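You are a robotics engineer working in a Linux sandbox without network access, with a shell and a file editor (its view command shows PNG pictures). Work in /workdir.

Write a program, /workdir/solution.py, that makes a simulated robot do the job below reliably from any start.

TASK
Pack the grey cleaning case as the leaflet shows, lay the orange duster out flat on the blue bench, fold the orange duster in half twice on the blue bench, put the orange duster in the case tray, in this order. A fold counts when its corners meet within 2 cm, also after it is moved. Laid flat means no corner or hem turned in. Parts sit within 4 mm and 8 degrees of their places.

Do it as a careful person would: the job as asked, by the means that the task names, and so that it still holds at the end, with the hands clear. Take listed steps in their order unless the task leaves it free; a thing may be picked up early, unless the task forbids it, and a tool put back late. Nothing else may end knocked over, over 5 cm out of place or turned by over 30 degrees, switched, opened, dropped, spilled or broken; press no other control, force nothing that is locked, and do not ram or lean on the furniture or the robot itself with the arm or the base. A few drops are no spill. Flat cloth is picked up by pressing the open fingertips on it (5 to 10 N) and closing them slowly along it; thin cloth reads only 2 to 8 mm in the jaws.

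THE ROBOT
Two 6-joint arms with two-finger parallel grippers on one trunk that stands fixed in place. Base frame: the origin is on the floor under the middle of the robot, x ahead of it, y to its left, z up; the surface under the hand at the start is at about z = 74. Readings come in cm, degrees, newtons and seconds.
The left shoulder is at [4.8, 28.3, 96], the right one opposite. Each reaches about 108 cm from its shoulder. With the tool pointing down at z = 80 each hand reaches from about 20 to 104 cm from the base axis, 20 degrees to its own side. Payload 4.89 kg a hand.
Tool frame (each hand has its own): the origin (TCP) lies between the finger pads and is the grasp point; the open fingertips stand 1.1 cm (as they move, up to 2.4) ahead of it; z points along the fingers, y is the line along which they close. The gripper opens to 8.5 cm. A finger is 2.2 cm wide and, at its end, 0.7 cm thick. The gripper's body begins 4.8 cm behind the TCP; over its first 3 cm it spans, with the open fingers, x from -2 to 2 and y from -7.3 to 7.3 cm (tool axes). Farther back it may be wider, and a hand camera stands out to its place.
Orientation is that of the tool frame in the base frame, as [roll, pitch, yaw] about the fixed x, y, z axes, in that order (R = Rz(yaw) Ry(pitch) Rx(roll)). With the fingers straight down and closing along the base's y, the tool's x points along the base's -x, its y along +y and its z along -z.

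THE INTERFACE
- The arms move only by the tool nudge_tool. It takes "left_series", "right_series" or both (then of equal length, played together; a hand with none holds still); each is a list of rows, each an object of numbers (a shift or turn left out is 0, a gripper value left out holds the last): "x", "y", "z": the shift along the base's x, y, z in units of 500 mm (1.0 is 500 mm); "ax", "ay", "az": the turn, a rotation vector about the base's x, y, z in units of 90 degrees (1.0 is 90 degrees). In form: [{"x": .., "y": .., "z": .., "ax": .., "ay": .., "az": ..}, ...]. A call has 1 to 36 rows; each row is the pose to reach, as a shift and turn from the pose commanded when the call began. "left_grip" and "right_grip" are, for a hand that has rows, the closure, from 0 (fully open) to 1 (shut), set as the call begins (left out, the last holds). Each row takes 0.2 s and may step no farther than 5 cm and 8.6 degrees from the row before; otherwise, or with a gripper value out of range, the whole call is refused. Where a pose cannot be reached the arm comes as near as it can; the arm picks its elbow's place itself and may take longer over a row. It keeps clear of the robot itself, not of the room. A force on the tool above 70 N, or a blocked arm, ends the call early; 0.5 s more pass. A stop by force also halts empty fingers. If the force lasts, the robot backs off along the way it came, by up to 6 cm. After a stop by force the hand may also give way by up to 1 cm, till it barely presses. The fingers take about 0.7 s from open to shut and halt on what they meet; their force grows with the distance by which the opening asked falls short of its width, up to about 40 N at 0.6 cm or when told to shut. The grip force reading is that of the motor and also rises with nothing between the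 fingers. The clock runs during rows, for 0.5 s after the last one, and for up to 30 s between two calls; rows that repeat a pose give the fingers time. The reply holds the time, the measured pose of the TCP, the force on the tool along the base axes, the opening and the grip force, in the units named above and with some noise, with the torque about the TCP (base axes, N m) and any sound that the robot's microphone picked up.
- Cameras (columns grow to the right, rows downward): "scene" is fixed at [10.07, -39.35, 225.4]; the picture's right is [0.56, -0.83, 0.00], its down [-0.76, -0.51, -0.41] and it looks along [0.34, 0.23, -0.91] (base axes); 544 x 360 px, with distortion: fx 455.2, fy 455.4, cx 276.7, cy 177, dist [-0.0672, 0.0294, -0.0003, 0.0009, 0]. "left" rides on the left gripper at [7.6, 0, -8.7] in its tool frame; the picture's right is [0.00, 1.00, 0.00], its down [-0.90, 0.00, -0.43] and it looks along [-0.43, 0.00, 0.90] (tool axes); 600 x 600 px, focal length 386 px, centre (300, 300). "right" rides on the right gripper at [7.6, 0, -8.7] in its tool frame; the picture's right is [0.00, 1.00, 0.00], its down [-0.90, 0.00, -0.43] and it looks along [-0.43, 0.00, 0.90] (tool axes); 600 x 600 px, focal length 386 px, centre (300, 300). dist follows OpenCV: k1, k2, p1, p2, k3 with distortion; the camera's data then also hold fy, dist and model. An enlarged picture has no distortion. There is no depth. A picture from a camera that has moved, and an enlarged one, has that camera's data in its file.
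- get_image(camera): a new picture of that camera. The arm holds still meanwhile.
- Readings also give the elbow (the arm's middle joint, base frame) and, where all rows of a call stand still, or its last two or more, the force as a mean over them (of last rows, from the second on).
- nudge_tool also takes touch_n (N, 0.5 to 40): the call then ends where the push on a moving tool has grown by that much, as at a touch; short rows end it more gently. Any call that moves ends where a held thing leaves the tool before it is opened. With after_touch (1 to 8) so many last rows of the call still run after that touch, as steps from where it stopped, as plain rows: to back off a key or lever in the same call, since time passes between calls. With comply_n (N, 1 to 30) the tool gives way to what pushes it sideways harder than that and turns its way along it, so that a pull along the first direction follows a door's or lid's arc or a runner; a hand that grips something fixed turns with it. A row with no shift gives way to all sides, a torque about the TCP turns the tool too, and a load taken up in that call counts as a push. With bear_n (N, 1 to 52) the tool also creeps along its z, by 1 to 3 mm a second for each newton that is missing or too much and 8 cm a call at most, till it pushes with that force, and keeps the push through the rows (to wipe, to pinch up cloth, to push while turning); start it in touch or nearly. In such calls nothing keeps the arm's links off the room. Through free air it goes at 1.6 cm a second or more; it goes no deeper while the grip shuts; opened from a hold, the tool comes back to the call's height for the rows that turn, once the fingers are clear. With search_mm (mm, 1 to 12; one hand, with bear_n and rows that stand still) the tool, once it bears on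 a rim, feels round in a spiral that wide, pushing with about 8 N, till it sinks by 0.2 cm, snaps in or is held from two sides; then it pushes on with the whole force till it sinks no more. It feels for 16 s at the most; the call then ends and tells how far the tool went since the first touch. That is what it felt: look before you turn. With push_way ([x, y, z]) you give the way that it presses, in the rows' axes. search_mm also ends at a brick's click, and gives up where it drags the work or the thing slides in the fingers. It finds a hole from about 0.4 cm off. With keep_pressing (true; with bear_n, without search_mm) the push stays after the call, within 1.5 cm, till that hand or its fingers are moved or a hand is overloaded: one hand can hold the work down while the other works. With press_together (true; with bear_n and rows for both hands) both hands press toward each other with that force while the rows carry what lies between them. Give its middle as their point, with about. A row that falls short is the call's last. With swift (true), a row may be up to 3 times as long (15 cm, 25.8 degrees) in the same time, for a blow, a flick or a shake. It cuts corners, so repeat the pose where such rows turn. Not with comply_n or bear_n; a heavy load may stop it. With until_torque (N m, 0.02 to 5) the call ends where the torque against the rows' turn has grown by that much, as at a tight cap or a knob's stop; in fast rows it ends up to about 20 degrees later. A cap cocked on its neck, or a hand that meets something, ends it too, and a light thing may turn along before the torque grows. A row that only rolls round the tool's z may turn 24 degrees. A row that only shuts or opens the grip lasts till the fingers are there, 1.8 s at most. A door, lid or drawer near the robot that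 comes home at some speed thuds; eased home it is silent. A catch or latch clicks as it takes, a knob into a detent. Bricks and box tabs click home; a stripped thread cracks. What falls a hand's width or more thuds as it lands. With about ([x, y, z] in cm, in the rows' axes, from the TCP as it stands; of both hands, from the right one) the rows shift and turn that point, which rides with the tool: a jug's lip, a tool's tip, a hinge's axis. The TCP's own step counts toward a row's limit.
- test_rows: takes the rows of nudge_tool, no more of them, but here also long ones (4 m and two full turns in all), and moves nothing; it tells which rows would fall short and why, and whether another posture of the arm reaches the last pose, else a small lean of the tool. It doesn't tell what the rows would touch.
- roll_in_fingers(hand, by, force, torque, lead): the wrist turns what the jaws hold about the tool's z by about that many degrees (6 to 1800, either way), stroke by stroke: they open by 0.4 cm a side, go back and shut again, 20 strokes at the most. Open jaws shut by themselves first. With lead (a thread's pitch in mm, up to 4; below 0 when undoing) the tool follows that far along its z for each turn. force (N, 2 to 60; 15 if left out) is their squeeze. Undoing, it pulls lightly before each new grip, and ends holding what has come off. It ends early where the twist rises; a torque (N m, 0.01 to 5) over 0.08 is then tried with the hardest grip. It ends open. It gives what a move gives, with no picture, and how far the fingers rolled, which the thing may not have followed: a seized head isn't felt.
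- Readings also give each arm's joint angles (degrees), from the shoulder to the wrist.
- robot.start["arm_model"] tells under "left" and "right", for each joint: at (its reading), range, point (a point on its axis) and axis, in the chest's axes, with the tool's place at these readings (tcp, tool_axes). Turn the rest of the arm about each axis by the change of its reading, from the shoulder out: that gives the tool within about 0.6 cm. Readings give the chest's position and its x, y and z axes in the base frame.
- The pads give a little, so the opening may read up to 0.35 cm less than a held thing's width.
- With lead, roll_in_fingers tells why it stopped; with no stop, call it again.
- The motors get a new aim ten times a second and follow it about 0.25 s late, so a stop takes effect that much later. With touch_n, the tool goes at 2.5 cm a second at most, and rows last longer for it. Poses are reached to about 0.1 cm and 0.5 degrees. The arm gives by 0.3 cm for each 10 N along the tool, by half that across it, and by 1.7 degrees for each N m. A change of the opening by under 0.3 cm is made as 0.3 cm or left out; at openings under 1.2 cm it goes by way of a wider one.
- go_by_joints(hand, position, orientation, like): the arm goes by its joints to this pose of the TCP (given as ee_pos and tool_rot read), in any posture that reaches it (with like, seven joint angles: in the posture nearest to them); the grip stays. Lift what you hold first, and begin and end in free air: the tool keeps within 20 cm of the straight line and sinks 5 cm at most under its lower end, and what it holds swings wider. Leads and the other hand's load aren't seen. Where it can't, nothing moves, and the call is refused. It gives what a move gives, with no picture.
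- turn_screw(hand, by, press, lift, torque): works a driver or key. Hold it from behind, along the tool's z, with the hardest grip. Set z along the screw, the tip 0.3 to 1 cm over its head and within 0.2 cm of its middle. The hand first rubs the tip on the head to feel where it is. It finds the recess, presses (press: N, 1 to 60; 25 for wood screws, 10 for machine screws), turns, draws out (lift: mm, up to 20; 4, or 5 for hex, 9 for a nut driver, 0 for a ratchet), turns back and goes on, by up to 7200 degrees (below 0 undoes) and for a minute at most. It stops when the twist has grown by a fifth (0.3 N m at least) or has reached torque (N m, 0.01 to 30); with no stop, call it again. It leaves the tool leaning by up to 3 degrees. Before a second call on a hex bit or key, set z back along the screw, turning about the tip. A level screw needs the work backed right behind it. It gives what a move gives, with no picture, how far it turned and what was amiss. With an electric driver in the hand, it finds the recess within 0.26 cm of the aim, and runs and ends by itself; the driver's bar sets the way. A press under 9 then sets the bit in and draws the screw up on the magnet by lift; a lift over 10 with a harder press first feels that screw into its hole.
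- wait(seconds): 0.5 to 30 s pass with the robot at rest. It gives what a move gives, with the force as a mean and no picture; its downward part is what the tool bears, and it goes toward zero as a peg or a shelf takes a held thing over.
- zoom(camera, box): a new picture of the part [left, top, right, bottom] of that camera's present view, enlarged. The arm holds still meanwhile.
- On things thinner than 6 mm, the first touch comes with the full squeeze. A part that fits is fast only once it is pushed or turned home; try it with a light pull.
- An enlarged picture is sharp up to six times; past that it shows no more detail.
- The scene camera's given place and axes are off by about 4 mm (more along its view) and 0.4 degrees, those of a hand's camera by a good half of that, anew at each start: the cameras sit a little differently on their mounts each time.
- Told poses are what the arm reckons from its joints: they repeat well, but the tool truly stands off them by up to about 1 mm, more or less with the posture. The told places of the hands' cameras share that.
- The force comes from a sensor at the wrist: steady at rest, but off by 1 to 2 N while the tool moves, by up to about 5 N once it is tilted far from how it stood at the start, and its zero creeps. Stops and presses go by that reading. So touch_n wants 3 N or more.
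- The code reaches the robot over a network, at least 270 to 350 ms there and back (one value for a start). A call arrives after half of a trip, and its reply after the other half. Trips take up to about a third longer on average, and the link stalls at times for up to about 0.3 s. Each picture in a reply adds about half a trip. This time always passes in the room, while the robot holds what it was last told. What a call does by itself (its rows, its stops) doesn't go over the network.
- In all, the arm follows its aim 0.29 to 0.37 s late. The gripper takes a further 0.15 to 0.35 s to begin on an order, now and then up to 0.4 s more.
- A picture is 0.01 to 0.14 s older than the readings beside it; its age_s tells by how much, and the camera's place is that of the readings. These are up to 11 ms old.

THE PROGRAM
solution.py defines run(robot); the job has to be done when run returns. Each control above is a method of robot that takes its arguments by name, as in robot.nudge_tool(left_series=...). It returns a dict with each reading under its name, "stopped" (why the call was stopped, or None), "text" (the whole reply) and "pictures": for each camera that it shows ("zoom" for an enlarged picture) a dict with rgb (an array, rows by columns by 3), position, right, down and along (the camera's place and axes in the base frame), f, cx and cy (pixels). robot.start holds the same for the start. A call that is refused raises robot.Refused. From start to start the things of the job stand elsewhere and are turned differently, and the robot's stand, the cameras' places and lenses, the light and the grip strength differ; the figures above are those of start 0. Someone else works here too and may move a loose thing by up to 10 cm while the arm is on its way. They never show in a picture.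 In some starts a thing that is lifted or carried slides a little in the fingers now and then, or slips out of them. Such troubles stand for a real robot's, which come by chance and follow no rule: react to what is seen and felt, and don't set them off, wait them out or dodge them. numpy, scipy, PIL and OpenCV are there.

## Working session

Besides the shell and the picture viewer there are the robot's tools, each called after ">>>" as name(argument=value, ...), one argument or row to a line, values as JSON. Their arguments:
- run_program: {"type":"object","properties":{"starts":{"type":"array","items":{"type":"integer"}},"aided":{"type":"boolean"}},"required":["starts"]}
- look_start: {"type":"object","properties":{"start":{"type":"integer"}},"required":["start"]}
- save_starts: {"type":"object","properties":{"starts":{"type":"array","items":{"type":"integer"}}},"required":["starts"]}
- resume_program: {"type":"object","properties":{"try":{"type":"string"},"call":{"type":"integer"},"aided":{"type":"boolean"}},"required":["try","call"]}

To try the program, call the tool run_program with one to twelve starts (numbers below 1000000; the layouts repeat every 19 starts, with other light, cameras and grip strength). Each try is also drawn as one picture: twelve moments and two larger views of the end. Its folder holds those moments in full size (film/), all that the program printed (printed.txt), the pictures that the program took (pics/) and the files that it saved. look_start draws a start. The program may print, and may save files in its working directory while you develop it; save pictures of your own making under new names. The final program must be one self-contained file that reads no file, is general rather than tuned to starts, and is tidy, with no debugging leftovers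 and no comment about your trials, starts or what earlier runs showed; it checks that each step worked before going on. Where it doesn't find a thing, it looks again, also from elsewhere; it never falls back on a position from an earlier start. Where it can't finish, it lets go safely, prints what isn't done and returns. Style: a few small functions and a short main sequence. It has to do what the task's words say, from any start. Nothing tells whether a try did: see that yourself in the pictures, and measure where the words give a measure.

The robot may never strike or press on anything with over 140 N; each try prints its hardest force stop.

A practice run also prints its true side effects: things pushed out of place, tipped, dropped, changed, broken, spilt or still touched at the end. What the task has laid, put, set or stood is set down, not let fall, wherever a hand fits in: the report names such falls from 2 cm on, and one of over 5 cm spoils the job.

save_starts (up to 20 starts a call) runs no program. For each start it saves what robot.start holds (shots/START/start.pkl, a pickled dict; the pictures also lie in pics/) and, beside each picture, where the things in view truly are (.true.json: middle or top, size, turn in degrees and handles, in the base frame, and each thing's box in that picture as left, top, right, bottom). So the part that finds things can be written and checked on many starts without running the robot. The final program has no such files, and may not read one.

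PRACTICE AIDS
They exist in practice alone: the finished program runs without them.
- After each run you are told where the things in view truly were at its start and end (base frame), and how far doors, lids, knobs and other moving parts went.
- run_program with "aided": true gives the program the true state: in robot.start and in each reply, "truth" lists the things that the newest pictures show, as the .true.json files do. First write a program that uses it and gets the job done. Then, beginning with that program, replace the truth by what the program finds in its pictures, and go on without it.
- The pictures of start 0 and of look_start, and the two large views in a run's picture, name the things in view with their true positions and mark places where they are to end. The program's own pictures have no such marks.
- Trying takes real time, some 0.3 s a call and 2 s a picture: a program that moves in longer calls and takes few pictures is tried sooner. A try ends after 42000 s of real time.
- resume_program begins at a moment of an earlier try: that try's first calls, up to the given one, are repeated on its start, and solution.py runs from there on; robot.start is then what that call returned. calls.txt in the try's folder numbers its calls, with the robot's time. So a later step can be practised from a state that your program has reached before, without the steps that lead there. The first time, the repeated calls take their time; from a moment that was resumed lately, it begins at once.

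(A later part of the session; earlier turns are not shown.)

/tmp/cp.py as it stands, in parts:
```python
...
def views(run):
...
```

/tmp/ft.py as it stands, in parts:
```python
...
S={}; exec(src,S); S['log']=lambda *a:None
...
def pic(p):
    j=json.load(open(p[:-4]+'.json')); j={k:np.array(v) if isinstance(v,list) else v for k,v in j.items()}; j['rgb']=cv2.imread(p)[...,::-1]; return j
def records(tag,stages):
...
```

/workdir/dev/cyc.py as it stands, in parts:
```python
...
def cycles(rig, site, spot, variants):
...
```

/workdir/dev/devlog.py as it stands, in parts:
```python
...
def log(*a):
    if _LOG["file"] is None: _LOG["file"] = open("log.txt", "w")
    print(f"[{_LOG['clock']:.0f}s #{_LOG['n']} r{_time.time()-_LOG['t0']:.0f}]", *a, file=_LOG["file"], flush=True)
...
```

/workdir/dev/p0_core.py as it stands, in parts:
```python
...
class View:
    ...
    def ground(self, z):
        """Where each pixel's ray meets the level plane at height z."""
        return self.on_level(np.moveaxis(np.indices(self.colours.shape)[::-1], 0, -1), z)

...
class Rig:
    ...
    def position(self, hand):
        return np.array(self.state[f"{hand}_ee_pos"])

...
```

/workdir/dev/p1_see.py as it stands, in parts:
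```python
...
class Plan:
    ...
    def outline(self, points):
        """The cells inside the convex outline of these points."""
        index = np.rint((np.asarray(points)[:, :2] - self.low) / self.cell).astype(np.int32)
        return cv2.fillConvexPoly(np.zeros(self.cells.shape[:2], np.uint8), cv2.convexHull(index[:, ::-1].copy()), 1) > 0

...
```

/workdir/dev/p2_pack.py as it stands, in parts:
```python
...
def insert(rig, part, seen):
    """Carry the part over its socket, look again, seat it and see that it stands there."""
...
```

View /workdir/view/a.png

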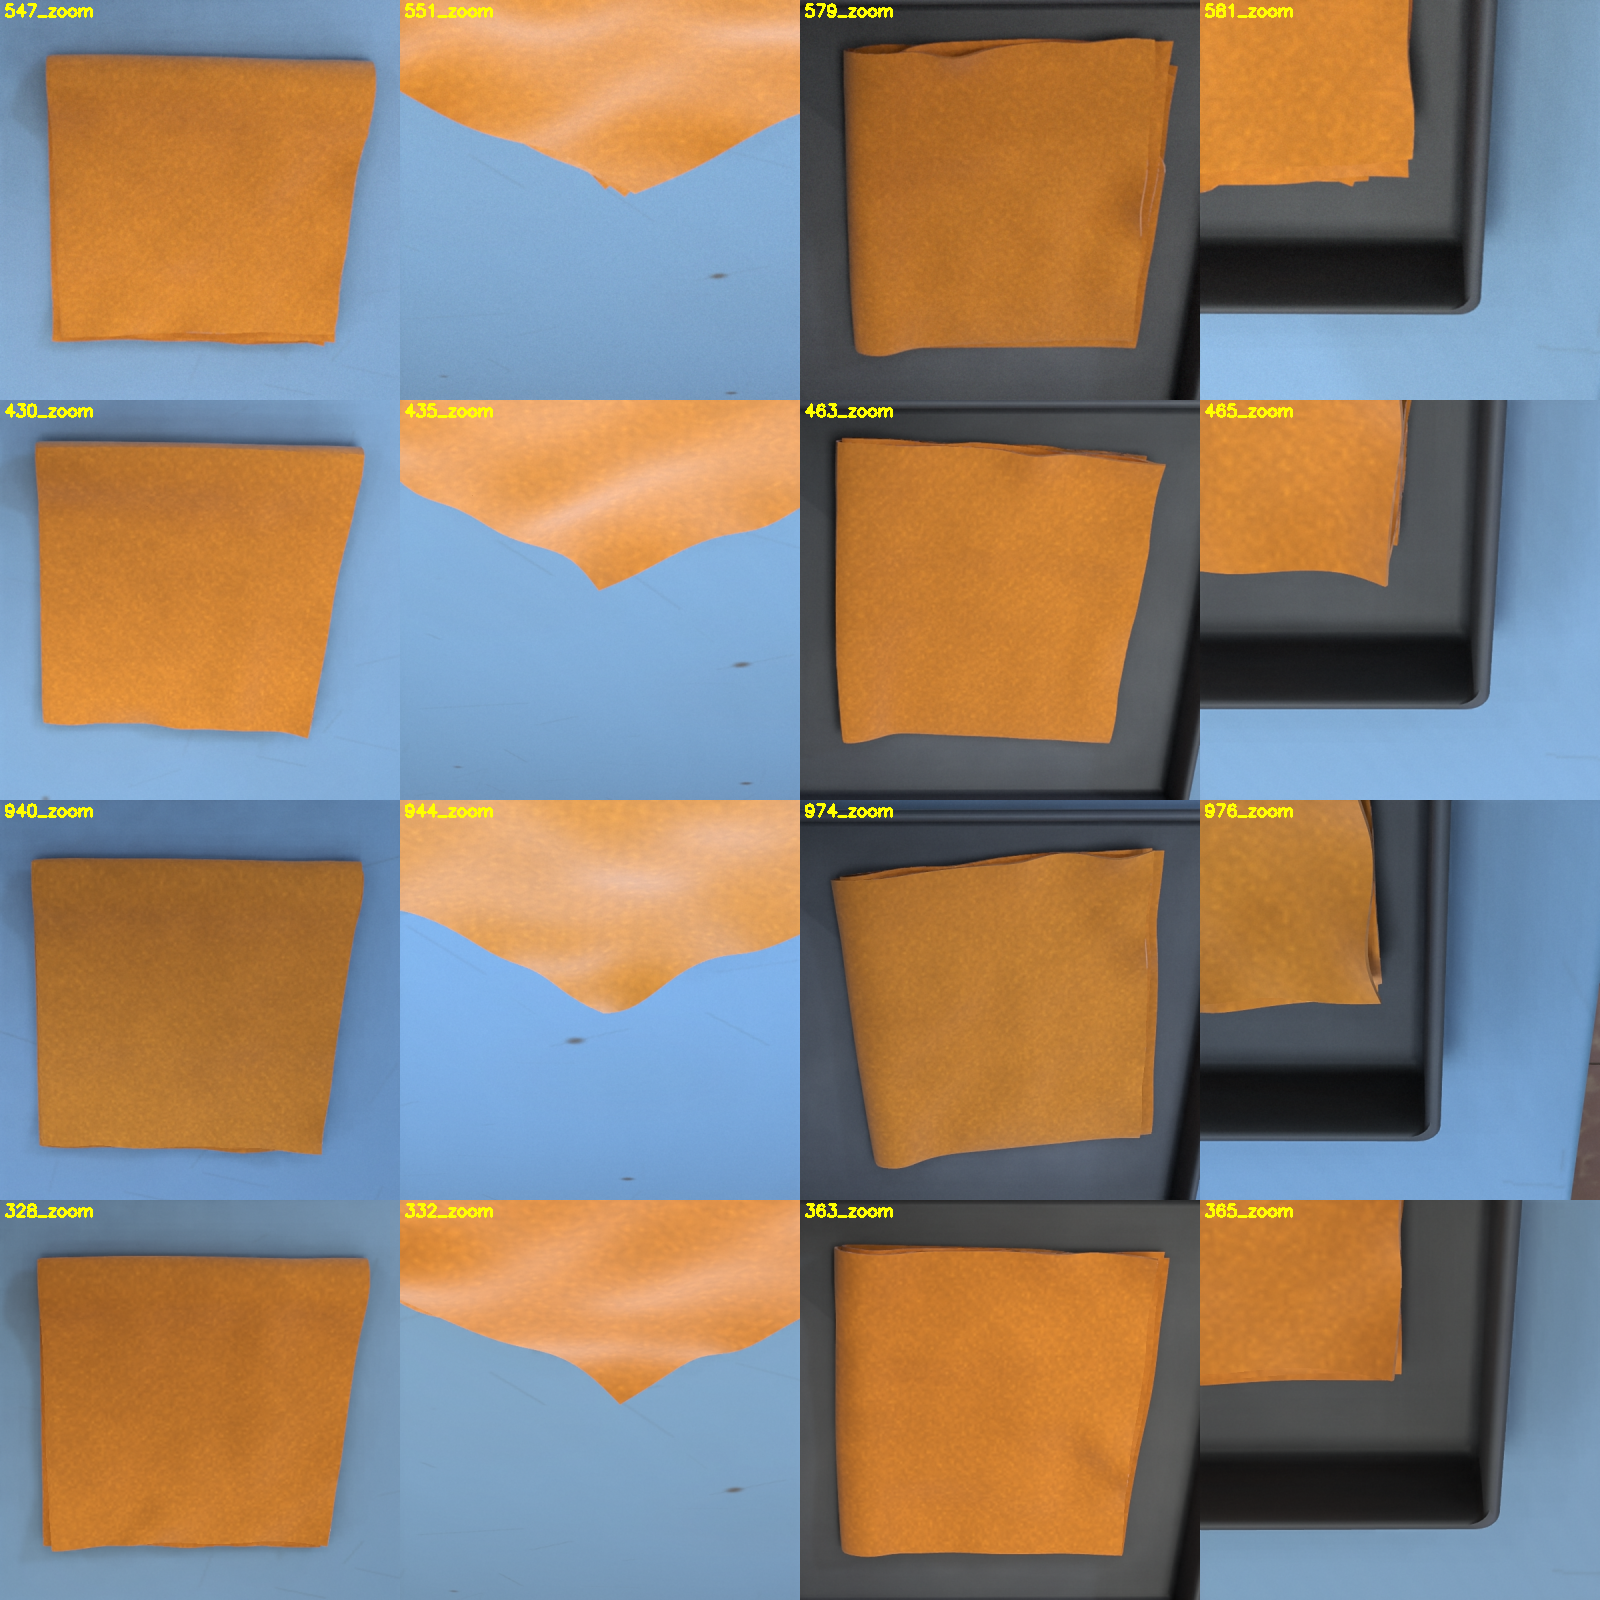

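```bash
cd /workdir; cat /tmp/ft.py | head -40; cat dev/offline.py | head -30
```

```text
import sys,json,glob,re,cv2,numpy as np
sys.path.insert(0,'/tmp'); import cp
src=''.join(open('/workdir/dev/'+f).read() for f in ('p0_core.py','p1_see.py','p2_pack.py','p3_cloth.py','p4_fold.py'))
S={}; exec(src,S); S['log']=lambda *a:None
np.set_printoptions(suppress=True,linewidth=220,precision=1)
def pic(p):
    j=json.load(open(p[:-4]+'.json')); j={k:np.array(v) if isinstance(v,list) else v for k,v in j.items()}; j['rgb']=cv2.imread(p)[...,::-1]; return j
def records(tag,stages):
  for run in sorted(glob.glob(f'/workdir/runs/{tag}_*')):
    try: rows=[json.loads(l) for l in open(run+'/cycles.jsonl')]
    except FileNotFoundError: continue
    V=cp.views(run.split('/')[-1])
    m=re.search(r'PACKED (\[.*?\]) (\[.*\])',open(run+'/log.txt').read()); mount=np.array(eval(m[2]))
    tint=S['bench_tint'](pic([p for n,p,t in V if 'right' in p][4])['rgb'])
    for r in rows:
        if r['stage'] in stages:
            wide=[p for n,p,t in V if n<=r['call'] and 'zoom' not in p][-1]; zoom=[p for n,p,t in V if n<=r['call']][-1]
            yield run.split('start')[1],r,S['View'](pic(wide),tint,mount,[]),S['View'](pic(zoom),tint,mount,[])
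if __name__=='__main__':
  for stage in sys.argv[2].split(','):
    out=[]
    for tag in sys.argv[1].split(','):
      for name,r,wide,zoom in records(tag,[stage]):
        d,whole=S['trace'](wide,74.2 if stage!='tray' else 74.6)
        f=S['frame_sides'](d)[:2]
        out.append((r['miss'],f"{stage} {tag} {name}.{r['cycle']} miss {r['miss']} frame {np.sort(f)} lacks {np.sort(S['lacks'](d))} area {d.area:.0f} fill {d.area/f.prod():.3f} top {r['top']-74:.1f}"))
    for _,l in sorted(out): print(l)
import json,pickle,glob,time,re,sys,os
def build(*names):
    g={"log":lambda *a:print(*a) if os.environ.get("V") else None,"cloth_truth":lambda:None,"truth":lambda n:None}
    for n in names: exec(compile(open('/workdir/dev/'+n).read(),n,'exec'),g)
    return g
globals().update(build(*[n for n in ('p0_core.py','p1_see.py','p2_pack.py','p3_cloth.py','p4_fold.py') if os.path.exists('/workdir/dev/'+n)]))
from geo import load
PAL=np.array([(0,0,0),(200,160,120),(0,0,255),(0,200,0),(0,230,230),(255,255,255),(255,0,0),(80,80,80),(20,70,140),(0,140,255),(150,150,150)],np.uint8)
class Fake:
    def __init__(s,start): s.start=start
def view_of(path,gap=8.5,tint=None,mount=None,cam=None):
    p=load(path)
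    d=os.path.dirname(path)
    ax=np.array([p['right'],p['down'],p['along']])
    T=np.array([[0,1,0],[-0.902,0,-0.431],[-0.431,0,0.902]])
    R=Rotation.from_matrix(ax.T@T); pos=p['position']-R.apply([7.6,0,-8.7])
    cam=cam or ('left' if 'left' in os.path.basename(path) else 'right')
    rig=Rig.__new__(Rig); rig.state={'h_ee_pos':pos,'h_tool_rot':R.as_euler('xyz',degrees=True),'h_finger_gap':gap}
    if tint is None: tint=bench_tint(load(d+f'/000_{cam}')['rgb'] if os.path.exists(d+f'/000_{cam}.json') else p['rgb'])
    return View(p,tint,np.zeros(6) if mount is None else mount,rig.hulls('h'))
```

```bash
cd /workdir; cat > /tmp/sl.py <<'E'
import sys; sys.path.insert(0,'/tmp')
from ft import *
for tag in sys.argv[1:]:
  out=[]
  for name,r,wide,zoom in records(tag,['two','tray']):
    run=f'{tag}_start{name}'; V=cp.views(run)
    mount=np.array(eval(re.search(r'PACKED (\[.*?\]) (\[.*\])',open(f'/workdir/runs/{run}/log.txt').read())[2]))
    tint=S['bench_tint'](pic([p for n,p,t in V if 'right' in p][4])['rgb'])
    z=74.2 if r['stage']=='two' else 74.6
    d,_=S['trace'](wide,z); way=S['heading'](45 if r['stage']=='two' else 90)
    corner=d.frame[np.argmax(d.frame@S['heading'](45 if r['stage']=='two' else 135))]
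    res=[]
    for n,p,t in [v for v in V if v[0]>r['call']][:2 if r['stage']=='two' else 1]:
        v=S['View'](pic(p),tint,mount,[]); e,_=S['trace'](v,z)
        o=e.outline[abs(np.cross(way,e.outline-corner)[:,2])<2.5]
        tip=o[np.argmax(o@way)]
        par=((corner-v.position)@way)/(v.position[2]-z)
        res+= [par,(tip-corner)@way, (tip-corner)@way/(par+((tip-corner)@way)/(v.position[2]-z))]
    c=np.array(r['corners']); top=c[np.argmax(c[:,2])]; bot=c[np.argmin(c[:,2])]
    out.append((r['stage'],r['miss'],f"{r['stage']} {name} miss {r['miss']} top z {top[2]-z+.2:.1f} setback {(corner-top)@way:.1f} bot {(corner-bot)@way:.1f} | par,prot,h {np.round(res,2).tolist()}"))
  for l in sorted(out): print(l[2])
E
cp /tmp/sl.py dev/helpers; python3 /tmp/sl.py 077
```

```text
tray 79 miss 0.6 top z 0.5 setback 0.5 bot 0.5 | par,prot,h [0.75, 0.25, 0.33]
tray 76 miss 0.7 top z 0.7 setback 0.9 bot 0.7 | par,prot,h [0.77, -0.19, -0.25]
tray 84 miss 0.7 top z 0.6 setback 0.5 bot 0.2 | par,prot,h [0.76, 0.11, 0.14]
tray 80 miss 0.8 top z 0.9 setback 0.9 bot 0.7 | par,prot,h [0.75, -0.03, -0.03]
tray 78 miss 1.0 top z 0.5 setback 0.7 bot 0.3 | par,prot,h [0.77, 0.27, 0.35]
tray 86 miss 1.0 top z 0.9 setback 1.1 bot 0.5 | par,prot,h [0.76, -0.13, -0.17]
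tray 83 miss 1.2 top z 0.8 setback 1.0 bot 0.3 | par,prot,h [0.78, 0.07, 0.09]
tray 85 miss 1.2 top z 1.1 setback 0.6 bot 0.8 | par,prot,h [0.76, 0.32, 0.41]
tray 81 miss 1.7 top z 1.6 setback 1.1 bot 0.3 | par,prot,h [0.77, -0.03, -0.04]
tray 82 miss 2.0 top z 1.8 setback 0.5 bot 1.5 | par,prot,h [0.75, 0.66, 0.84]
tray 87 miss 2.1 top z 2.1 setback 1.0 bot 0.8 | par,prot,h [0.77, 0.63, 0.78]
tray 77 miss 2.2 top z 1.6 setback 1.6 bot 0.1 | par,prot,h [0.76, 0.33, 0.42]
two 79 miss 0.5 top z 0.5 setback 0.6 bot 0.4 | par,prot,h [0.74, -0.39, -0.54, 2.18, -0.33, -0.16]
two 76 miss 0.7 top z 0.7 setback 0.7 bot 0.5 | par,prot,h [0.75, -0.23, -0.32, 2.19, -0.92, -0.43]
two 84 miss 0.7 top z 0.8 setback 0.6 bot 0.6 | par,prot,h [0.74, -0.21, -0.29, 2.18, -0.52, -0.24]
two 78 miss 0.8 top z 0.4 setback 0.5 bot 0.6 | par,prot,h [0.76, -0.31, -0.42, 2.2, -0.33, -0.15]
two 83 miss 0.9 top z 0.9 setback 0.9 bot 0.7 | par,prot,h [0.76, -0.13, -0.17, 2.24, 0.04, 0.02]
two 85 miss 0.9 top z 0.8 setback 0.7 bot 1.2 | par,prot,h [0.74, -0.14, -0.2, 2.15, 0.89, 0.4]
two 86 miss 0.9 top z 0.8 setback 1.2 bot 0.7 | par,prot,h [0.74, -0.32, -0.44, 2.15, -2.32, -1.16]
two 80 miss 1.1 top z 1.2 setback 1.1 bot 1.2 | par,prot,h [0.73, -0.38, -0.53, 2.15, 1.36, 0.61]
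two 81 miss 1.3 top z 1.4 setback 1.0 bot 0.5 | par,prot,h [0.75, -0.19, -0.25, 2.2, -2.02, -0.98]
two 87 miss 1.3 top z 1.4 setback 0.6 bot 0.5 | par,prot,h [0.76, 0.33, 0.42, 2.22, 2.53, 1.06]
two 77 miss 2.0 top z 1.6 setback 1.2 bot 0.6 | par,prot,h [0.75, 0.11, 0.15, 2.18, 2.19, 0.94]
two 82 miss 2.0 top z 1.5 setback 0.8 bot 1.4 | par,prot,h [0.74, 0.18, 0.23, 2.17, 2.44, 1.04]
```

```bash
cd /workdir; cat > /tmp/sl.py <<'E'
import sys; sys.path.insert(0,'/tmp')
from ft import *
for tag in sys.argv[1:]:
  out=[]
  for name,r,wide,zoom in records(tag,['two']):
    run=f'{tag}_start{name}'; V=cp.views(run)
    mount=np.array(eval(re.search(r'PACKED (\[.*?\]) (\[.*\])',open(f'/workdir/runs/{run}/log.txt').read())[2]))
    tint=S['bench_tint'](pic([p for n,p,t in V if 'right' in p][4])['rgb'])
    z=74.0; way=S['heading'](45)
    d,_=S['trace'](wide,74.2)
    corner=S['at'](d.frame[np.argmax(d.frame@way)],z)
    res=[]
    for v in [wide]+[S['View'](pic(p),tint,mount,[]) for n,p,t in [v for v in V if v[0]>r['call']][:2]]:
        P=v.ground(z)[v.warm>0.5]; P=P[(abs(np.cross(way,P-corner)[:,2])<2.5)&(S['norm'](P-corner)<9)]
        tip=P[np.argmax(P@way)]
        res.append([((tip-v.position)@way)/(v.position[2]-z),(tip-corner)@way])
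    res=np.array(res); h=[(res[2,1]-res[k,1])/(res[2,0]-res[k,0]) for k in (0,1)]
    c=np.array(r['corners']); top=c[np.argmax(c[:,2])]; bot=c[np.argmin(c[:,2])]
    fin=[json.loads(l) for l in open(f'/workdir/runs/{run}/cycles.jsonl')]; fin=[x['miss'] for x in fin if x['cycle']==r['cycle'] and x['stage']=='tray']
    out.append((top[2],f"{name} miss {r['miss']} {fin} top z {top[2]-z:.1f} setback {(corner-top)@way:.1f} bot {(corner-bot)@way:.1f} | par,prot {np.round(res,2).tolist()} h {np.round(h,2).tolist()}"))
  for l in sorted(out): print(l[1])
E
cp /tmp/sl.py dev/helpers; python3 /tmp/sl.py 077
```

```text
78 miss 0.8 [1.0] top z 0.4 setback 0.5 bot 0.6 | par,prot [[0.59, -0.21], [0.75, -0.1], [2.22, 0.81]] h [0.62, 0.61]
79 miss 0.5 [0.6] top z 0.5 setback 0.6 bot 0.4 | par,prot [[0.59, -0.3], [0.73, -0.18], [2.19, 0.69]] h [0.62, 0.59]
76 miss 0.7 [0.7] top z 0.7 setback 0.7 bot 0.5 | par,prot [[0.59, -0.13], [0.74, 0.0], [2.23, 0.99]] h [0.68, 0.66]
84 miss 0.7 [0.7] top z 0.8 setback 0.6 bot 0.6 | par,prot [[0.6, -0.09], [0.74, 0.03], [2.25, 1.46]] h [0.94, 0.95]
85 miss 0.9 [1.2] top z 0.8 setback 0.7 bot 1.2 | par,prot [[0.59, -0.09], [0.74, 0.06], [2.22, 1.49]] h [0.97, 0.96]
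86 miss 0.9 [1.0] top z 0.8 setback 1.2 bot 0.7 | par,prot [[0.59, -0.3], [0.73, -0.13], [2.18, 0.94]] h [0.77, 0.73]
83 miss 0.9 [1.2] top z 0.9 setback 0.9 bot 0.7 | par,prot [[0.61, -0.1], [0.76, 0.13], [2.31, 1.44]] h [0.91, 0.84]
80 miss 1.1 [0.8] top z 1.2 setback 1.1 bot 1.2 | par,prot [[0.58, -0.4], [0.72, -0.15], [2.25, 1.97]] h [1.42, 1.38]
81 miss 1.3 [1.7] top z 1.4 setback 1.0 bot 0.5 | par,prot [[0.61, -0.28], [0.75, 0.04], [2.35, 2.5]] h [1.6, 1.54]
87 miss 1.3 [2.1] top z 1.4 setback 0.6 bot 0.5 | par,prot [[0.6, 0.19], [0.78, 0.62], [2.41, 3.2]] h [1.67, 1.59]
82 miss 2.0 [2.0] top z 1.5 setback 0.8 bot 1.4 | par,prot [[0.61, 0.17], [0.75, 0.42], [2.35, 3.04]] h [1.64, 1.64]
77 miss 2.0 [2.2] top z 1.6 setback 1.2 bot 0.6 | par,prot [[0.61, 0.05], [0.76, 0.37], [2.35, 2.87]] h [1.63, 1.58]
```

```bash
cd /workdir; python3 /tmp/cp.py a 7 230 077_start78:300:560 077_start87:330:560; grep -E "SQ" runs/077_start78/log.txt | cut -c1-250 | head -8;  grep -E "SQ" runs/077_start87/log.txt | cut -c1-250 | head -12
```

```text
[836s #337 r1674] SQ False 0.945 [29.5 27.9] [0.4 0.7 0.4 0.6] [[67.8, 33.2], [39.8, 32.9], [40.2, 3.4], [68.1, 3.7]] [[66.5, 33.0, 0.1], [66.5, 3.6, 0.1], [40.2, 3.3, 0.1], [40.1, 32.7, 0.1]]
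[939s #376 r2047] SQ False 0.949 [29.7 28. ] [0.3 0.7 0.4 1. ] [[68.6, 33.4], [40.6, 33.4], [40.6, 3.7], [68.6, 3.7]] [[67.1, 33.4, 0.1], [66.4, 4.0, 0.1], [40.5, 3.7, 0.1], [40.6, 33.2, 0.1]]
[1036s #414 r2359] SQ False 0.944 [29.6 27.9] [0.3 0.8 0.4 1. ] [[68.5, 33.3], [40.6, 33.3], [40.6, 3.7], [68.6, 3.7]] [[67.2, 33.1, 0.1], [66.5, 4.0, 0.1], [40.6, 3.7, 0.1], [40.9, 33.2, 0.1]]
[1139s #453 r2655] SQ False 0.947 [27.9 29.4] [0.6 0.4 0.7 0.3] [[41.1, 33.5], [40.6, 4.1], [68.5, 3.6], [69.0, 33.0]] [[67.7, 33.0, 0.1], [66.6, 3.6, 0.1], [40.5, 4.0, 0.1], [41.2, 33.5, 0.1]]
[1348s #528 r3346] SQ False 0.948 [29.4 28.1] [0.3 0.8 0.4 0.4] [[68.1, 33.3], [40.0, 33.2], [40.1, 3.9], [68.2, 3.9]] [[66.8, 33.3, 0.1], [66.6, 3.8, 0.1], [40.0, 3.7, 0.1], [40.1, 32.8, 0.1]]
[1445s #565 r3678] SQ False 0.948 [27.9 29.4] [0.7 0.4 0.5 0.2] [[40.4, 33.1], [40.4, 3.7], [68.3, 3.6], [68.3, 33.1]] [[67.0, 33.0, 0.1], [66.6, 3.6, 0.1], [40.4, 3.5, 0.1], [40.5, 32.7, 0.1]]
[1551s #606 r4035] SQ False 0.948 [27.8 29.6] [0.7 0.3 0.5 0.3] [[40.8, 33.5], [40.4, 3.9], [68.2, 3.6], [68.5, 33.1]] [[67.2, 33.0, 0.1], [66.6, 3.5, 0.1], [40.3, 3.8, 0.1], [40.7, 33.0, 0.1]]
[1654s #645 r4374] SQ False 0.943 [27.8 29.5] [0.6 0.4 0.6 0.3] [[40.5, 33.2], [40.3, 3.7], [68.1, 3.6], [68.3, 33.1]] [[67.0, 33.0, 0.1], [66.4, 3.6, 0.1], [40.2, 3.6, 0.1], [40.4, 32.9, 0.1]]
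[923s #371 r1986] SQ False 0.967 [29.4 29.5] [0.4 4.  0.3 3.3] [[78.1, 26.0], [48.6, 24.7], [49.9, -4.7], [79.4, -3.4]] [[50.0, -4.9, 0.1], [75.3, -0.1, 0.3], [78.2, 25.9, 0.4], [54.7, 21.7, 0.1]]
[1032s #408 r2329] SQ False 0.962 [29.5 29.6] [0.4 3.7 0.5 3.7] [[52.1, 25.1], [47.6, -4.2], [76.7, -8.7], [81.3, 20.5]] [[76.8, -8.8, 0.1], [77.1, 17.5, 0.8], [52.1, 25.0, 0.1], [53.1, -2.1, 0.1]]
[1126s #444 r2562] SQ False 0.985 [29.5 29.6] [0.4 1.7 0.3 3.4] [[51.7, 24.6], [50.0, -4.9], [79.5, -6.6], [81.2, 23.0]] [[79.8, -6.8, 0.1], [77.8, 19.8, 0.9], [51.8, 24.6, 0.3], [51.8, -3.4, 0.1]]
[1188s #466 r2734] SQ False 0.991 [29.7 29.4] [0.4 0.3 3.5 0.7] [[48.8, 25.4], [48.7, -4.0], [78.4, -4.1], [78.6, 25.3]] [[48.8, -4.3, 0.1], [75.5, -0.9, 0.9], [78.4, 25.2, 0.1], [48.8, 25.1, 0.1]]
[1296s #505 r3075] SQ False 0.977 [29.5 29.4] [0.3 4.2 0.4 0.9] [[51.9, 24.2], [48.9, -5.1], [78.3, -8.0], [81.3, 21.2]] [[51.7, 24.0, 0.1], [52.7, -2.3, 0.9], [78.4, -8.2, 0.1], [80.7, 21.0, 0.1]]
[1472s #570 r3706] SQ False 0.901 [29.1 29.5] [0.4 3.2 0.4 0.9] [[50.8, 23.3], [49.3, -6.1], [78.4, -7.5], [79.9, 21.9]] [[50.4, 23.1, 0.1], [52.4, -4.2, 0.1], [78.1, -7.7, 0.9], [79.4, 21.6, 0.1]]
[1576s #608 r4046] SQ False 0.967 [29.5 29.5] [0.3 3.7 0.4 1.2] [[50.4, 24.5], [48.5, -4.9], [78.0, -6.8], [79.9, 22.6]] [[50.4, 24.5, 0.1], [53.8, -2.9, 0.9], [78.0, -6.8, 0.8], [78.2, 21.6, 0.1]]
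[1681s #645 r4397] SQ False 0.962 [29.5 29.4] [0.2 3.7 0.3 1.4] [[50.5, 24.7], [48.4, -4.6], [77.8, -6.7], [79.9, 22.6]] [[50.3, 24.7, 0.1], [53.6, -2.8, 0.9], [77.8, -6.8, 0.9], [78.1, 21.8, 0.1]]
[1787s #682 r4774] SQ False 0.964 [29.4 29.4] [0.2 5.8 0.4 1.4] [[52.3, 24.6], [48.3, -4.6], [77.4, -8.6], [81.5, 20.5]] [[52.2, 24.6, 0.1], [55.1, -0.5, 0.8], [77.4, -8.6, 0.9], [79.6, 19.7, 0.1]]
[1888s #719 r5093] SQ False 0.972 [29.4 29.4] [0.3 3.6 0.2 1.3] [[50.7, 24.6], [48.6, -4.8], [78.0, -6.9], [80.1, 22.5]] [[50.6, 24.6, 0.1], [53.8, -2.9, 0.9], [78.0, -7.0, 0.8], [78.2, 21.6, 0.1]]
[2147s #811 r6066] SQ False 0.991 [29.5 29.3] [0.3 1.4 0.5 1.9] [[49.1, 24.0], [48.8, -5.3], [78.3, -5.6], [78.6, 23.7]] [[49.0, 23.7, 0.4], [76.6, 21.3, 2.3], [78.2, -5.7, 0.3], [49.9, -4.1, 1.1]]
[2179s #825 r6121] SQ True 0.992 [29.2 29.5] [0.4 1.1 0.4 0.6] [[49.7, 23.6], [49.7, -5.9], [78.9, -5.9], [78.9, 23.6]] [[49.5, 23.3, 0.5], [78.8, 23.3, 0.5], [79.0, -6.1, 0.1], [50.0, -5.0, 1.3]]
```

View /workdir/view/a.png

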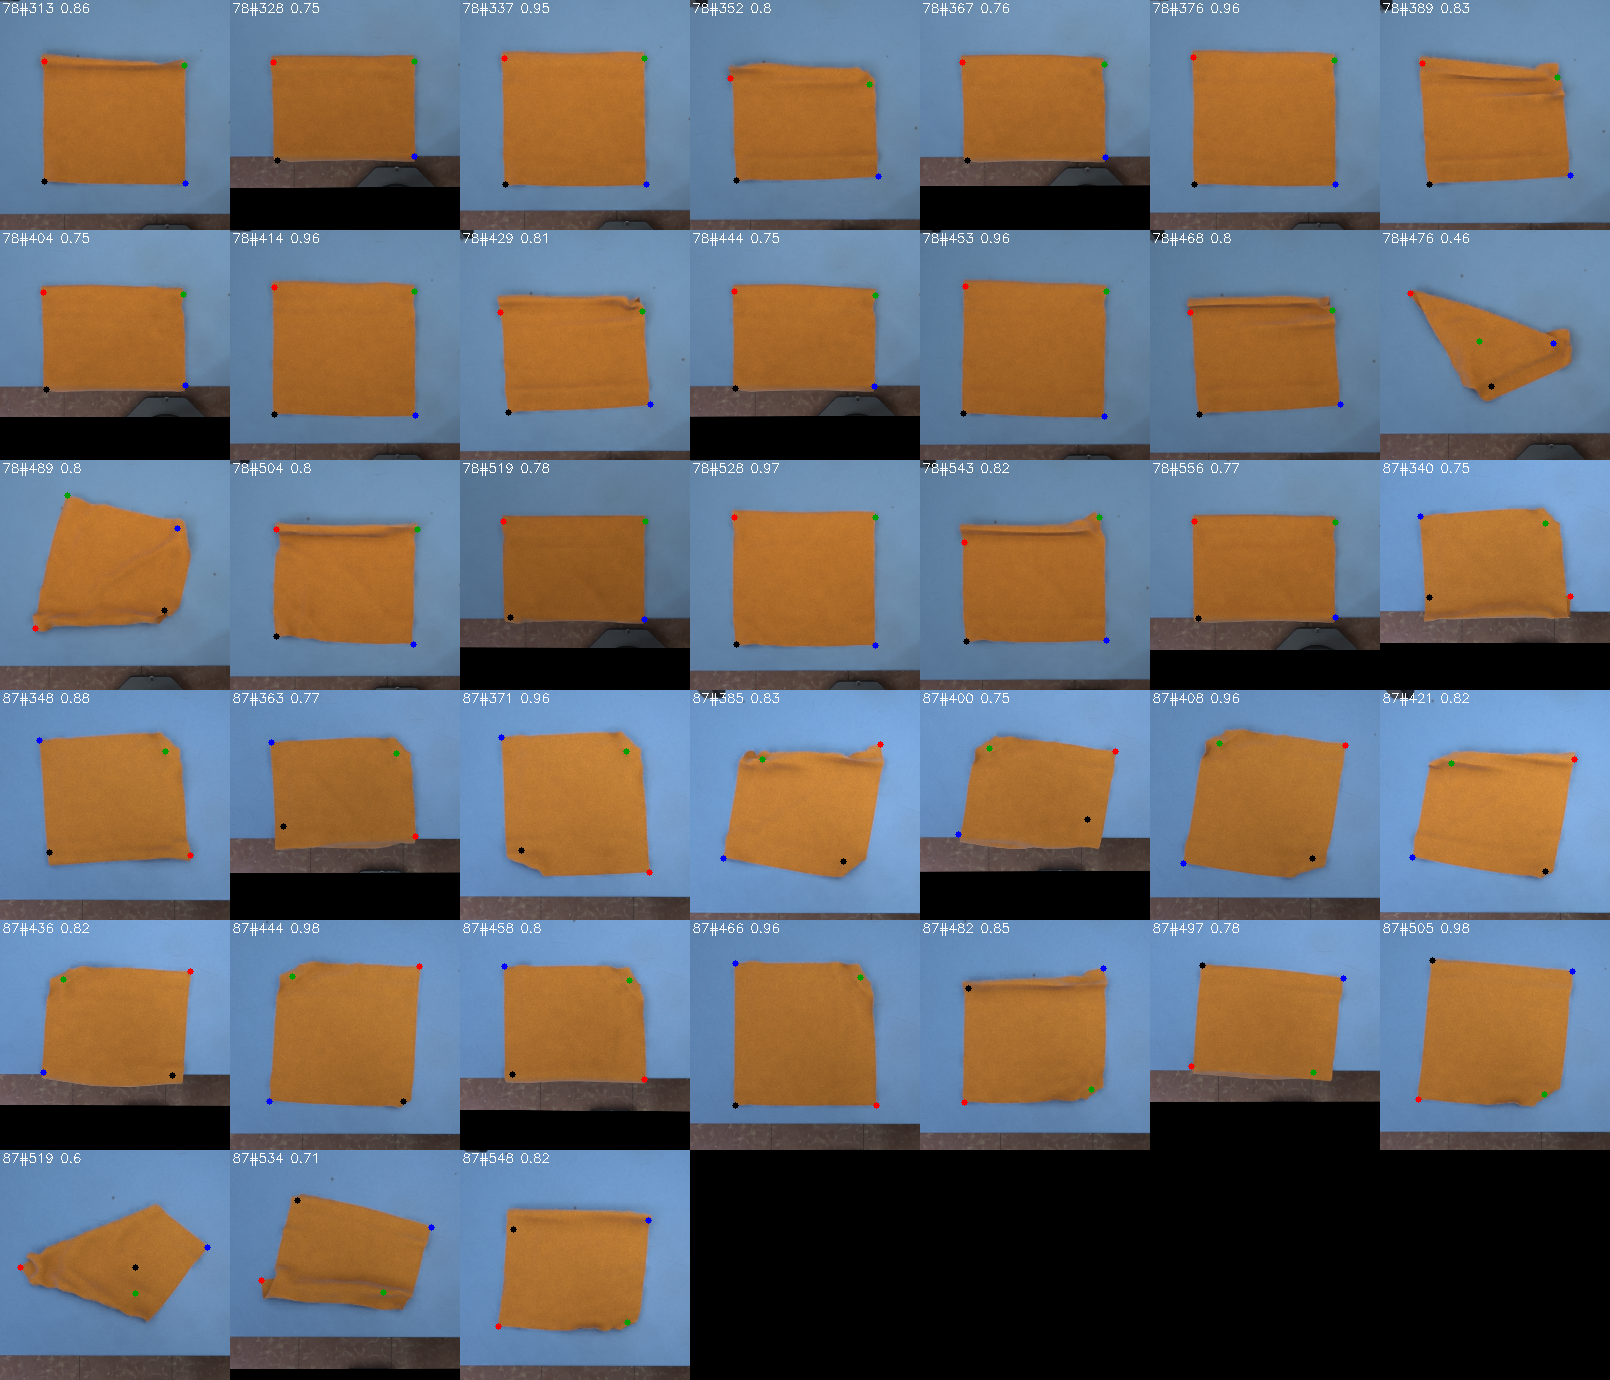

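```bash
cd /workdir; grep -B2 "hands do not get" runs/07[1-7]_*/log.txt | grep -E "hem|STOP|draw" | cut -c1-200; for n in 290 302; do awk "/^#$n /,/^#$((n+1)) /" runs/077_start87/texts.txt | cut -c1-330 | grep -v -E "torque|force|gap"; done
```

```text
runs/071_start11/log.txt-[480s #193 r903] hem -2.2 [[78.1, 22.5, 74.2], [50.4, 21.9, 74.2]]
runs/071_start17/log.txt-[405s #166 r641] hem -5.2 [[66.7, 24.1, 74.2], [42.0, 22.7, 74.2]]
runs/071_start17/log.txt-[423s #178 r653] hem -4.9 [[67.3, 24.2, 74.2], [43.0, 24.1, 74.2]]
runs/071_start17/log.txt-[425s #179 r654] STOP stopped in row 2 (left hand): the arm was blocked (arm near the other arm)
runs/071_start17/log.txt-[434s #188 r661] hem -4.7 [[68.1, 4.6, 74.2], [67.3, 24.2, 74.2]]
runs/072_start0/log.txt-[1218s #485 r2845] draw 0 right [ 48.2 -30.1  74.2]
runs/072_start0/log.txt-[1222s #486 r2851] STOP stopped in row 14 (right hand): the force on the tool passed its limit at 72 N (the readings are from after the stop)
runs/072_start56/log.txt-[383s #154 r454] hem -4.1 0.0 [[66.1, 16.0, 74.2], [44.0, 15.1, 74.2]]
runs/072_start56/log.txt-[492s #190 r840] hem -4.9 0.0 [[46.0, -2.3, 74.2], [68.8, -1.8, 74.2]]
runs/073_start60/log.txt-[468s #190 r881] hem -8.8 1.4 [[71.3, 25.9, 74.2], [46.8, 25.0, 74.2]]
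runs/077_start87/log.txt-[729s #289 r1488] hem -7.4 0.7 [[77.9, 25.3, 74.2], [52.5, 23.9, 74.2]]
runs/077_start87/log.txt-[748s #301 r1505] hem -4.8 1.4 [[52.2, 23.8, 74.2], [53.6, -0.5, 74.2]]
runs/077_start87/log.txt-[762s #307 r1515] hem -7.3 2.0999999999999996 [[77.8, 25.4, 74.2], [52.4, 23.9, 74.2]]
runs/077_start87/log.txt-[781s #319 r1531] hem 2.7 2.8 [[52.2, 23.8, 74.2], [53.7, -1.0, 74.2]]
#290 clock: 736.3
left_ee_pos: [77.98, 21.54, 88.67]
left_tool_rot: [173.0, -16.6, 5.8]
left_joint angles: [4.2, 34.7, 0.0, 89.9, 142.2, 86.0, -170.4]
left_elbow: [30.09, 39.49, 130.89]
left hand out of reach, approached as far as the arm can: row 29 (row 29: the arm would meet the other arm; short by 0.6 cm and 2.0 degrees)
right_ee_pos: [52.52, 19.91, 88.47]
right_tool_rot: [179.7, 0.0, -176.8]
right_joint angles: [43.1, 44.0, 0.0, 66.8, 111.0, 89.8, 39.8]
right_elbow: [27.11, -21.31, 126.6]
left joints allow a turn about the tool's z of: [0.0, -340.0]
right joints allow a turn about the tool's z of: [60.0, -10.0]
chest position: [0.01, -0.0, 95.99]
chest axes: [[1.0, 0.0001, 0.0], [-0.0001, 1.0, 0.0], [0.0, 0.0, 1.0]]
head pan, tilt: [-8.9, 47.9]
#291 clock: 737.7
#302 clock: 750.5
left_ee_pos: [76.81, 21.9, 88.96]
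left_tool_rot: [173.2, -15.9, 10.7]
left_joint angles: [4.6, 33.3, 0.0, 91.6, 141.9, 87.6, -165.3]
left_elbow: [29.19, 39.4, 131.5]
left hand out of reach, approached as far as the arm can: row 2 (row 2: the arm would meet the other arm; short by 1.2 cm and 5.0 degrees)
right_ee_pos: [53.34, 16.88, 90.58]
right_tool_rot: [179.8, 0.1, -167.7]
right_joint angles: [40.9, 40.3, 0.0, 70.0, 110.6, 89.8, 28.6]
right_elbow: [26.32, -23.5, 128.4]
left joints allow a turn about the tool's z of: [10.0, -340.0]
right joints allow a turn about the tool's z of: [140.0, -200.0]
chest position: [0.01, -0.0, 95.99]
chest axes: [[1.0, 0.0, 0.0], [0.0, 1.0, 0.0], [0.0, 0.0, 1.0]]
head pan, tilt: [-8.9, 47.9]
#303 clock: 751.9
```

```bash
cd /workdir; python3 - <<'E'
import re
t=open('runs/077_start87/texts.txt').read()
for b in re.split(r'(?m)^#',t)[1:]:
    n=int(b.split()[0])
    if 288<=n<=328:
        g=lambda k:(re.search(k+r': (\[.*?\])',b) or [0,''])[1]
        print(n,g('left_ee_pos'),g('left_tool_rot'),g('right_ee_pos'),g('right_tool_rot'),' | '.join(l[:10]+l[l.index('('):][:90] for l in b.split('\n') if 'out of reach' in l and '(' in l))
E
grep -c "would meet the other arm" runs/07[1-7]_*/texts.txt | grep -v ":0"
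```

```text
288 [46.07, 50.01, 115.99] [-179.9, 0.0, 179.7] [58.21, 5.28, 121.0] [-179.9, -0.2, -179.9] 
289     
290 [77.98, 21.54, 88.67] [173.0, -16.6, 5.8] [52.52, 19.91, 88.47] [179.7, 0.0, -176.8] left hand (row 29: the arm would meet the other arm; short by 0.6 cm and 2.0 degrees)
291 [77.99, 21.54, 88.68] [173.1, -16.6, 5.8] [52.52, 19.91, 88.47] [179.8, 0.1, -176.8] 
292 [77.96, 21.55, 88.75] [173.1, -16.6, 5.8] [52.53, 19.89, 88.46] [179.8, 0.1, -176.8] left hand (row 1: the arm would meet the other arm; short by 1.4 cm and 0.0 degrees)
293 [77.96, 21.55, 88.75] [173.1, -16.6, 5.8] [52.5, 19.9, 88.8] [179.8, 0.1, -176.8] right hand(row 1: the arm would meet the other arm; short by 1.1 cm and 0.0 degrees)
294 [77.95, 21.55, 88.75] [173.1, -16.6, 5.8] [52.5, 19.9, 88.8] [179.8, 0.1, -176.8] left hand (row 1: the arm would meet the other arm; short by 1.5 cm and 0.0 degrees)
295 [77.96, 21.55, 88.75] [173.1, -16.6, 5.8] [52.5, 19.9, 88.8] [179.8, 0.1, -176.8] right hand(row 1: the arm would meet the other arm; short by 1.5 cm and 0.0 degrees)
296 [77.95, 21.55, 88.76] [173.1, -16.6, 5.8] [52.58, 19.64, 89.35] [179.8, 0.0, -176.8] left hand (row 1: the arm would meet the other arm; short by 0.8 cm and 3.0 degrees)
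297     
298 [77.95, 21.55, 88.76] [173.1, -16.6, 5.8] [52.77, 19.38, 89.86] [179.7, 0.0, -176.8] left hand (row 1: the arm would meet the other arm; short by 0.8 cm and 3.0 degrees)
299     
300 [77.95, 21.55, 88.76] [173.1, -16.6, 5.8] [52.83, 19.18, 90.38] [179.7, 0.1, -176.8] left hand (row 1: the arm would meet the other arm; short by 0.8 cm and 3.0 degrees)
301     
302 [76.81, 21.9, 88.96] [173.2, -15.9, 10.7] [53.34, 16.88, 90.58] [179.8, 0.1, -167.7] left hand (row 2: the arm would meet the other arm; short by 1.2 cm and 5.0 degrees)
303 [76.82, 21.9, 88.96] [173.2, -15.9, 10.7] [53.34, 16.88, 90.57] [179.8, 0.1, -167.7] 
304 [74.15, 22.43, 98.97] [173.2, -15.9, 10.7] [53.33, 16.9, 90.57] [179.8, 0.1, -167.6] 
305 [74.17, 22.41, 98.96] [173.2, -15.9, 10.7] [53.31, 16.86, 99.58] [179.8, 0.1, -167.7] 
306 [45.99, 50.08, 116.04] [-179.8, 0.1, 179.7] [58.24, 5.3, 120.96] [-179.9, -0.2, -179.9] 
307     
308 [77.89, 21.56, 88.65] [172.7, -16.7, 6.0] [52.44, 19.92, 88.49] [-179.8, 0.1, -176.4] left hand (row 29: the arm would meet the other arm; short by 0.6 cm and 2.0 degrees)
309 [77.89, 21.55, 88.65] [172.7, -16.7, 6.0] [52.46, 19.87, 88.48] [-179.8, 0.1, -176.4] 
310 [77.79, 21.59, 88.95] [172.7, -16.7, 6.0] [52.45, 19.88, 88.47] [-179.8, 0.1, -176.4] left hand (row 1: the arm would meet the other arm; short by 1.2 cm and 0.0 degrees)
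311 [77.79, 21.59, 88.96] [172.7, -16.7, 6.0] [52.43, 19.86, 89.21] [-179.8, 0.1, -176.4] right hand(row 1: the arm would meet the other arm; short by 0.7 cm and 0.0 degrees)
312 [77.79, 21.59, 88.96] [172.7, -16.7, 6.0] [52.44, 19.87, 89.22] [-179.8, 0.1, -176.4] left hand (row 1: the arm would meet the other arm; short by 1.5 cm and 0.0 degrees)
313 [77.79, 21.59, 88.95] [172.7, -16.7, 6.0] [52.45, 19.88, 89.33] [-179.8, 0.1, -176.4] right hand(row 1: the arm would meet the other arm; short by 1.4 cm and 0.0 degrees)
314 [77.8, 21.64, 88.95] [172.7, -16.7, 6.0] [52.51, 19.69, 89.85] [-179.8, 0.1, -176.4] left hand (row 1: the arm would meet the other arm; short by 0.8 cm and 3.0 degrees)
315     
316 [77.8, 21.63, 88.95] [172.7, -16.7, 6.0] [52.58, 19.45, 90.26] [-179.8, 0.1, -176.4] left hand (row 1: the arm would meet the other arm; short by 0.8 cm and 3.0 degrees)
317     
318 [77.79, 21.63, 88.95] [172.7, -16.7, 6.0] [52.79, 19.21, 90.77] [-179.8, 0.1, -176.4] left hand (row 1: the arm would meet the other arm; short by 0.7 cm and 2.0 degrees)
319     
320 [76.49, 21.99, 89.16] [173.1, -15.4, 11.4] [53.28, 16.86, 90.97] [-179.8, 0.2, -167.4] left hand (row 2: the arm would meet the other arm; short by 1.0 cm and 4.0 degrees)
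321 [76.49, 21.99, 89.16] [173.1, -15.4, 11.4] [53.28, 16.86, 90.97] [-179.8, 0.2, -167.4] 
322 [73.89, 22.55, 99.02] [173.1, -15.5, 11.4] [53.27, 16.87, 90.96] [-179.8, 0.2, -167.4] 
323 [73.9, 22.56, 99.0] [173.1, -15.4, 11.4] [53.23, 16.89, 99.97] [-179.8, 0.2, -167.4] 
324 [46.02, 50.03, 116.03] [-179.8, -0.1, -180.0] [58.28, 5.3, 121.03] [179.7, 0.3, -179.7] 
325     
326 [56.45, 21.61, 77.46] [179.8, -0.2, 90.7] [56.76, -2.55, 77.43] [180.0, -0.2, -89.6] 
327 [56.47, 21.6, 76.51] [179.9, -0.2, 90.7] [56.81, -2.58, 76.52] [179.9, -0.1, -89.6] 
328 [56.49, 21.59, 76.49] [-180.0, -0.2, 90.7] [56.83, -2.58, 76.51] [179.8, -0.1, -89.6] 
runs/071_start11/texts.txt:9
runs/071_start17/texts.txt:17
runs/071_start5/texts.txt:2
runs/071_start8/texts.txt:1
runs/072_start39/texts.txt:1
runs/072_start40/texts.txt:1
runs/072_start43/texts.txt:2
runs/072_start44/texts.txt:2
runs/072_start56/texts.txt:4
runs/073_start60/texts.txt:5
runs/077_start87/texts.txt:18
```

```bash
cd /workdir; ls; ls dev; wc -l dev/p*.py; cat dev/mk.sh
```

```text
__pycache__
dev
pics
runs
shots
solution.py
start0
view
base.py
cm.py
cyc.py
data.py
devlog.py
exp1.py
exp2.py
geo.py
helpers
main_pack.py
mk.sh
mont.py
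offline.py
old_along.txt
old_along2.txt
old_clamp.txt
old_crease.txt
old_edge1.txt
old_edge2.txt
old_laying.txt
old_laying2.txt
old_laying3.txt
old_p3.txt
old_p3_c10.txt
old_p3_c11.txt
old_p3_c12.txt
old_p3_c8.txt
old_p4.txt
old_p4_c10a.txt
old_p4_c10b.txt
old_p4_c11.txt
old_p4_c12.txt
old_p4_c8.txt
old_p4_c9a.txt
old_p4b.txt
old_scoop.txt
old_sweep.txt
old_sweep2.txt
p0_core.py
p1_see.py
p2_pack.py
p3_cloth.py
p4_fold.py
p5_main.py
table.py
v.py
wrap.py
x1.py
x10.py
x11.py
x12.py
x13.py
x2.py
x3.py
x4.py
x5.py
x6.py
x7.py
x8.py
x9.py
  298 dev/p0_core.py
  364 dev/p1_see.py
  372 dev/p2_pack.py
  389 dev/p3_cloth.py
  150 dev/p4_fold.py
   34 dev/p5_main.py
 1607 total
#!/bin/bash
cd /workdir/dev; cat p0_core.py p1_see.py p2_pack.py p3_cloth.py p4_fold.py p5_main.py devlog.py "$@" > ../solution.py; python3 -m py_compile ../solution.py && wc -l ../solution.py
```

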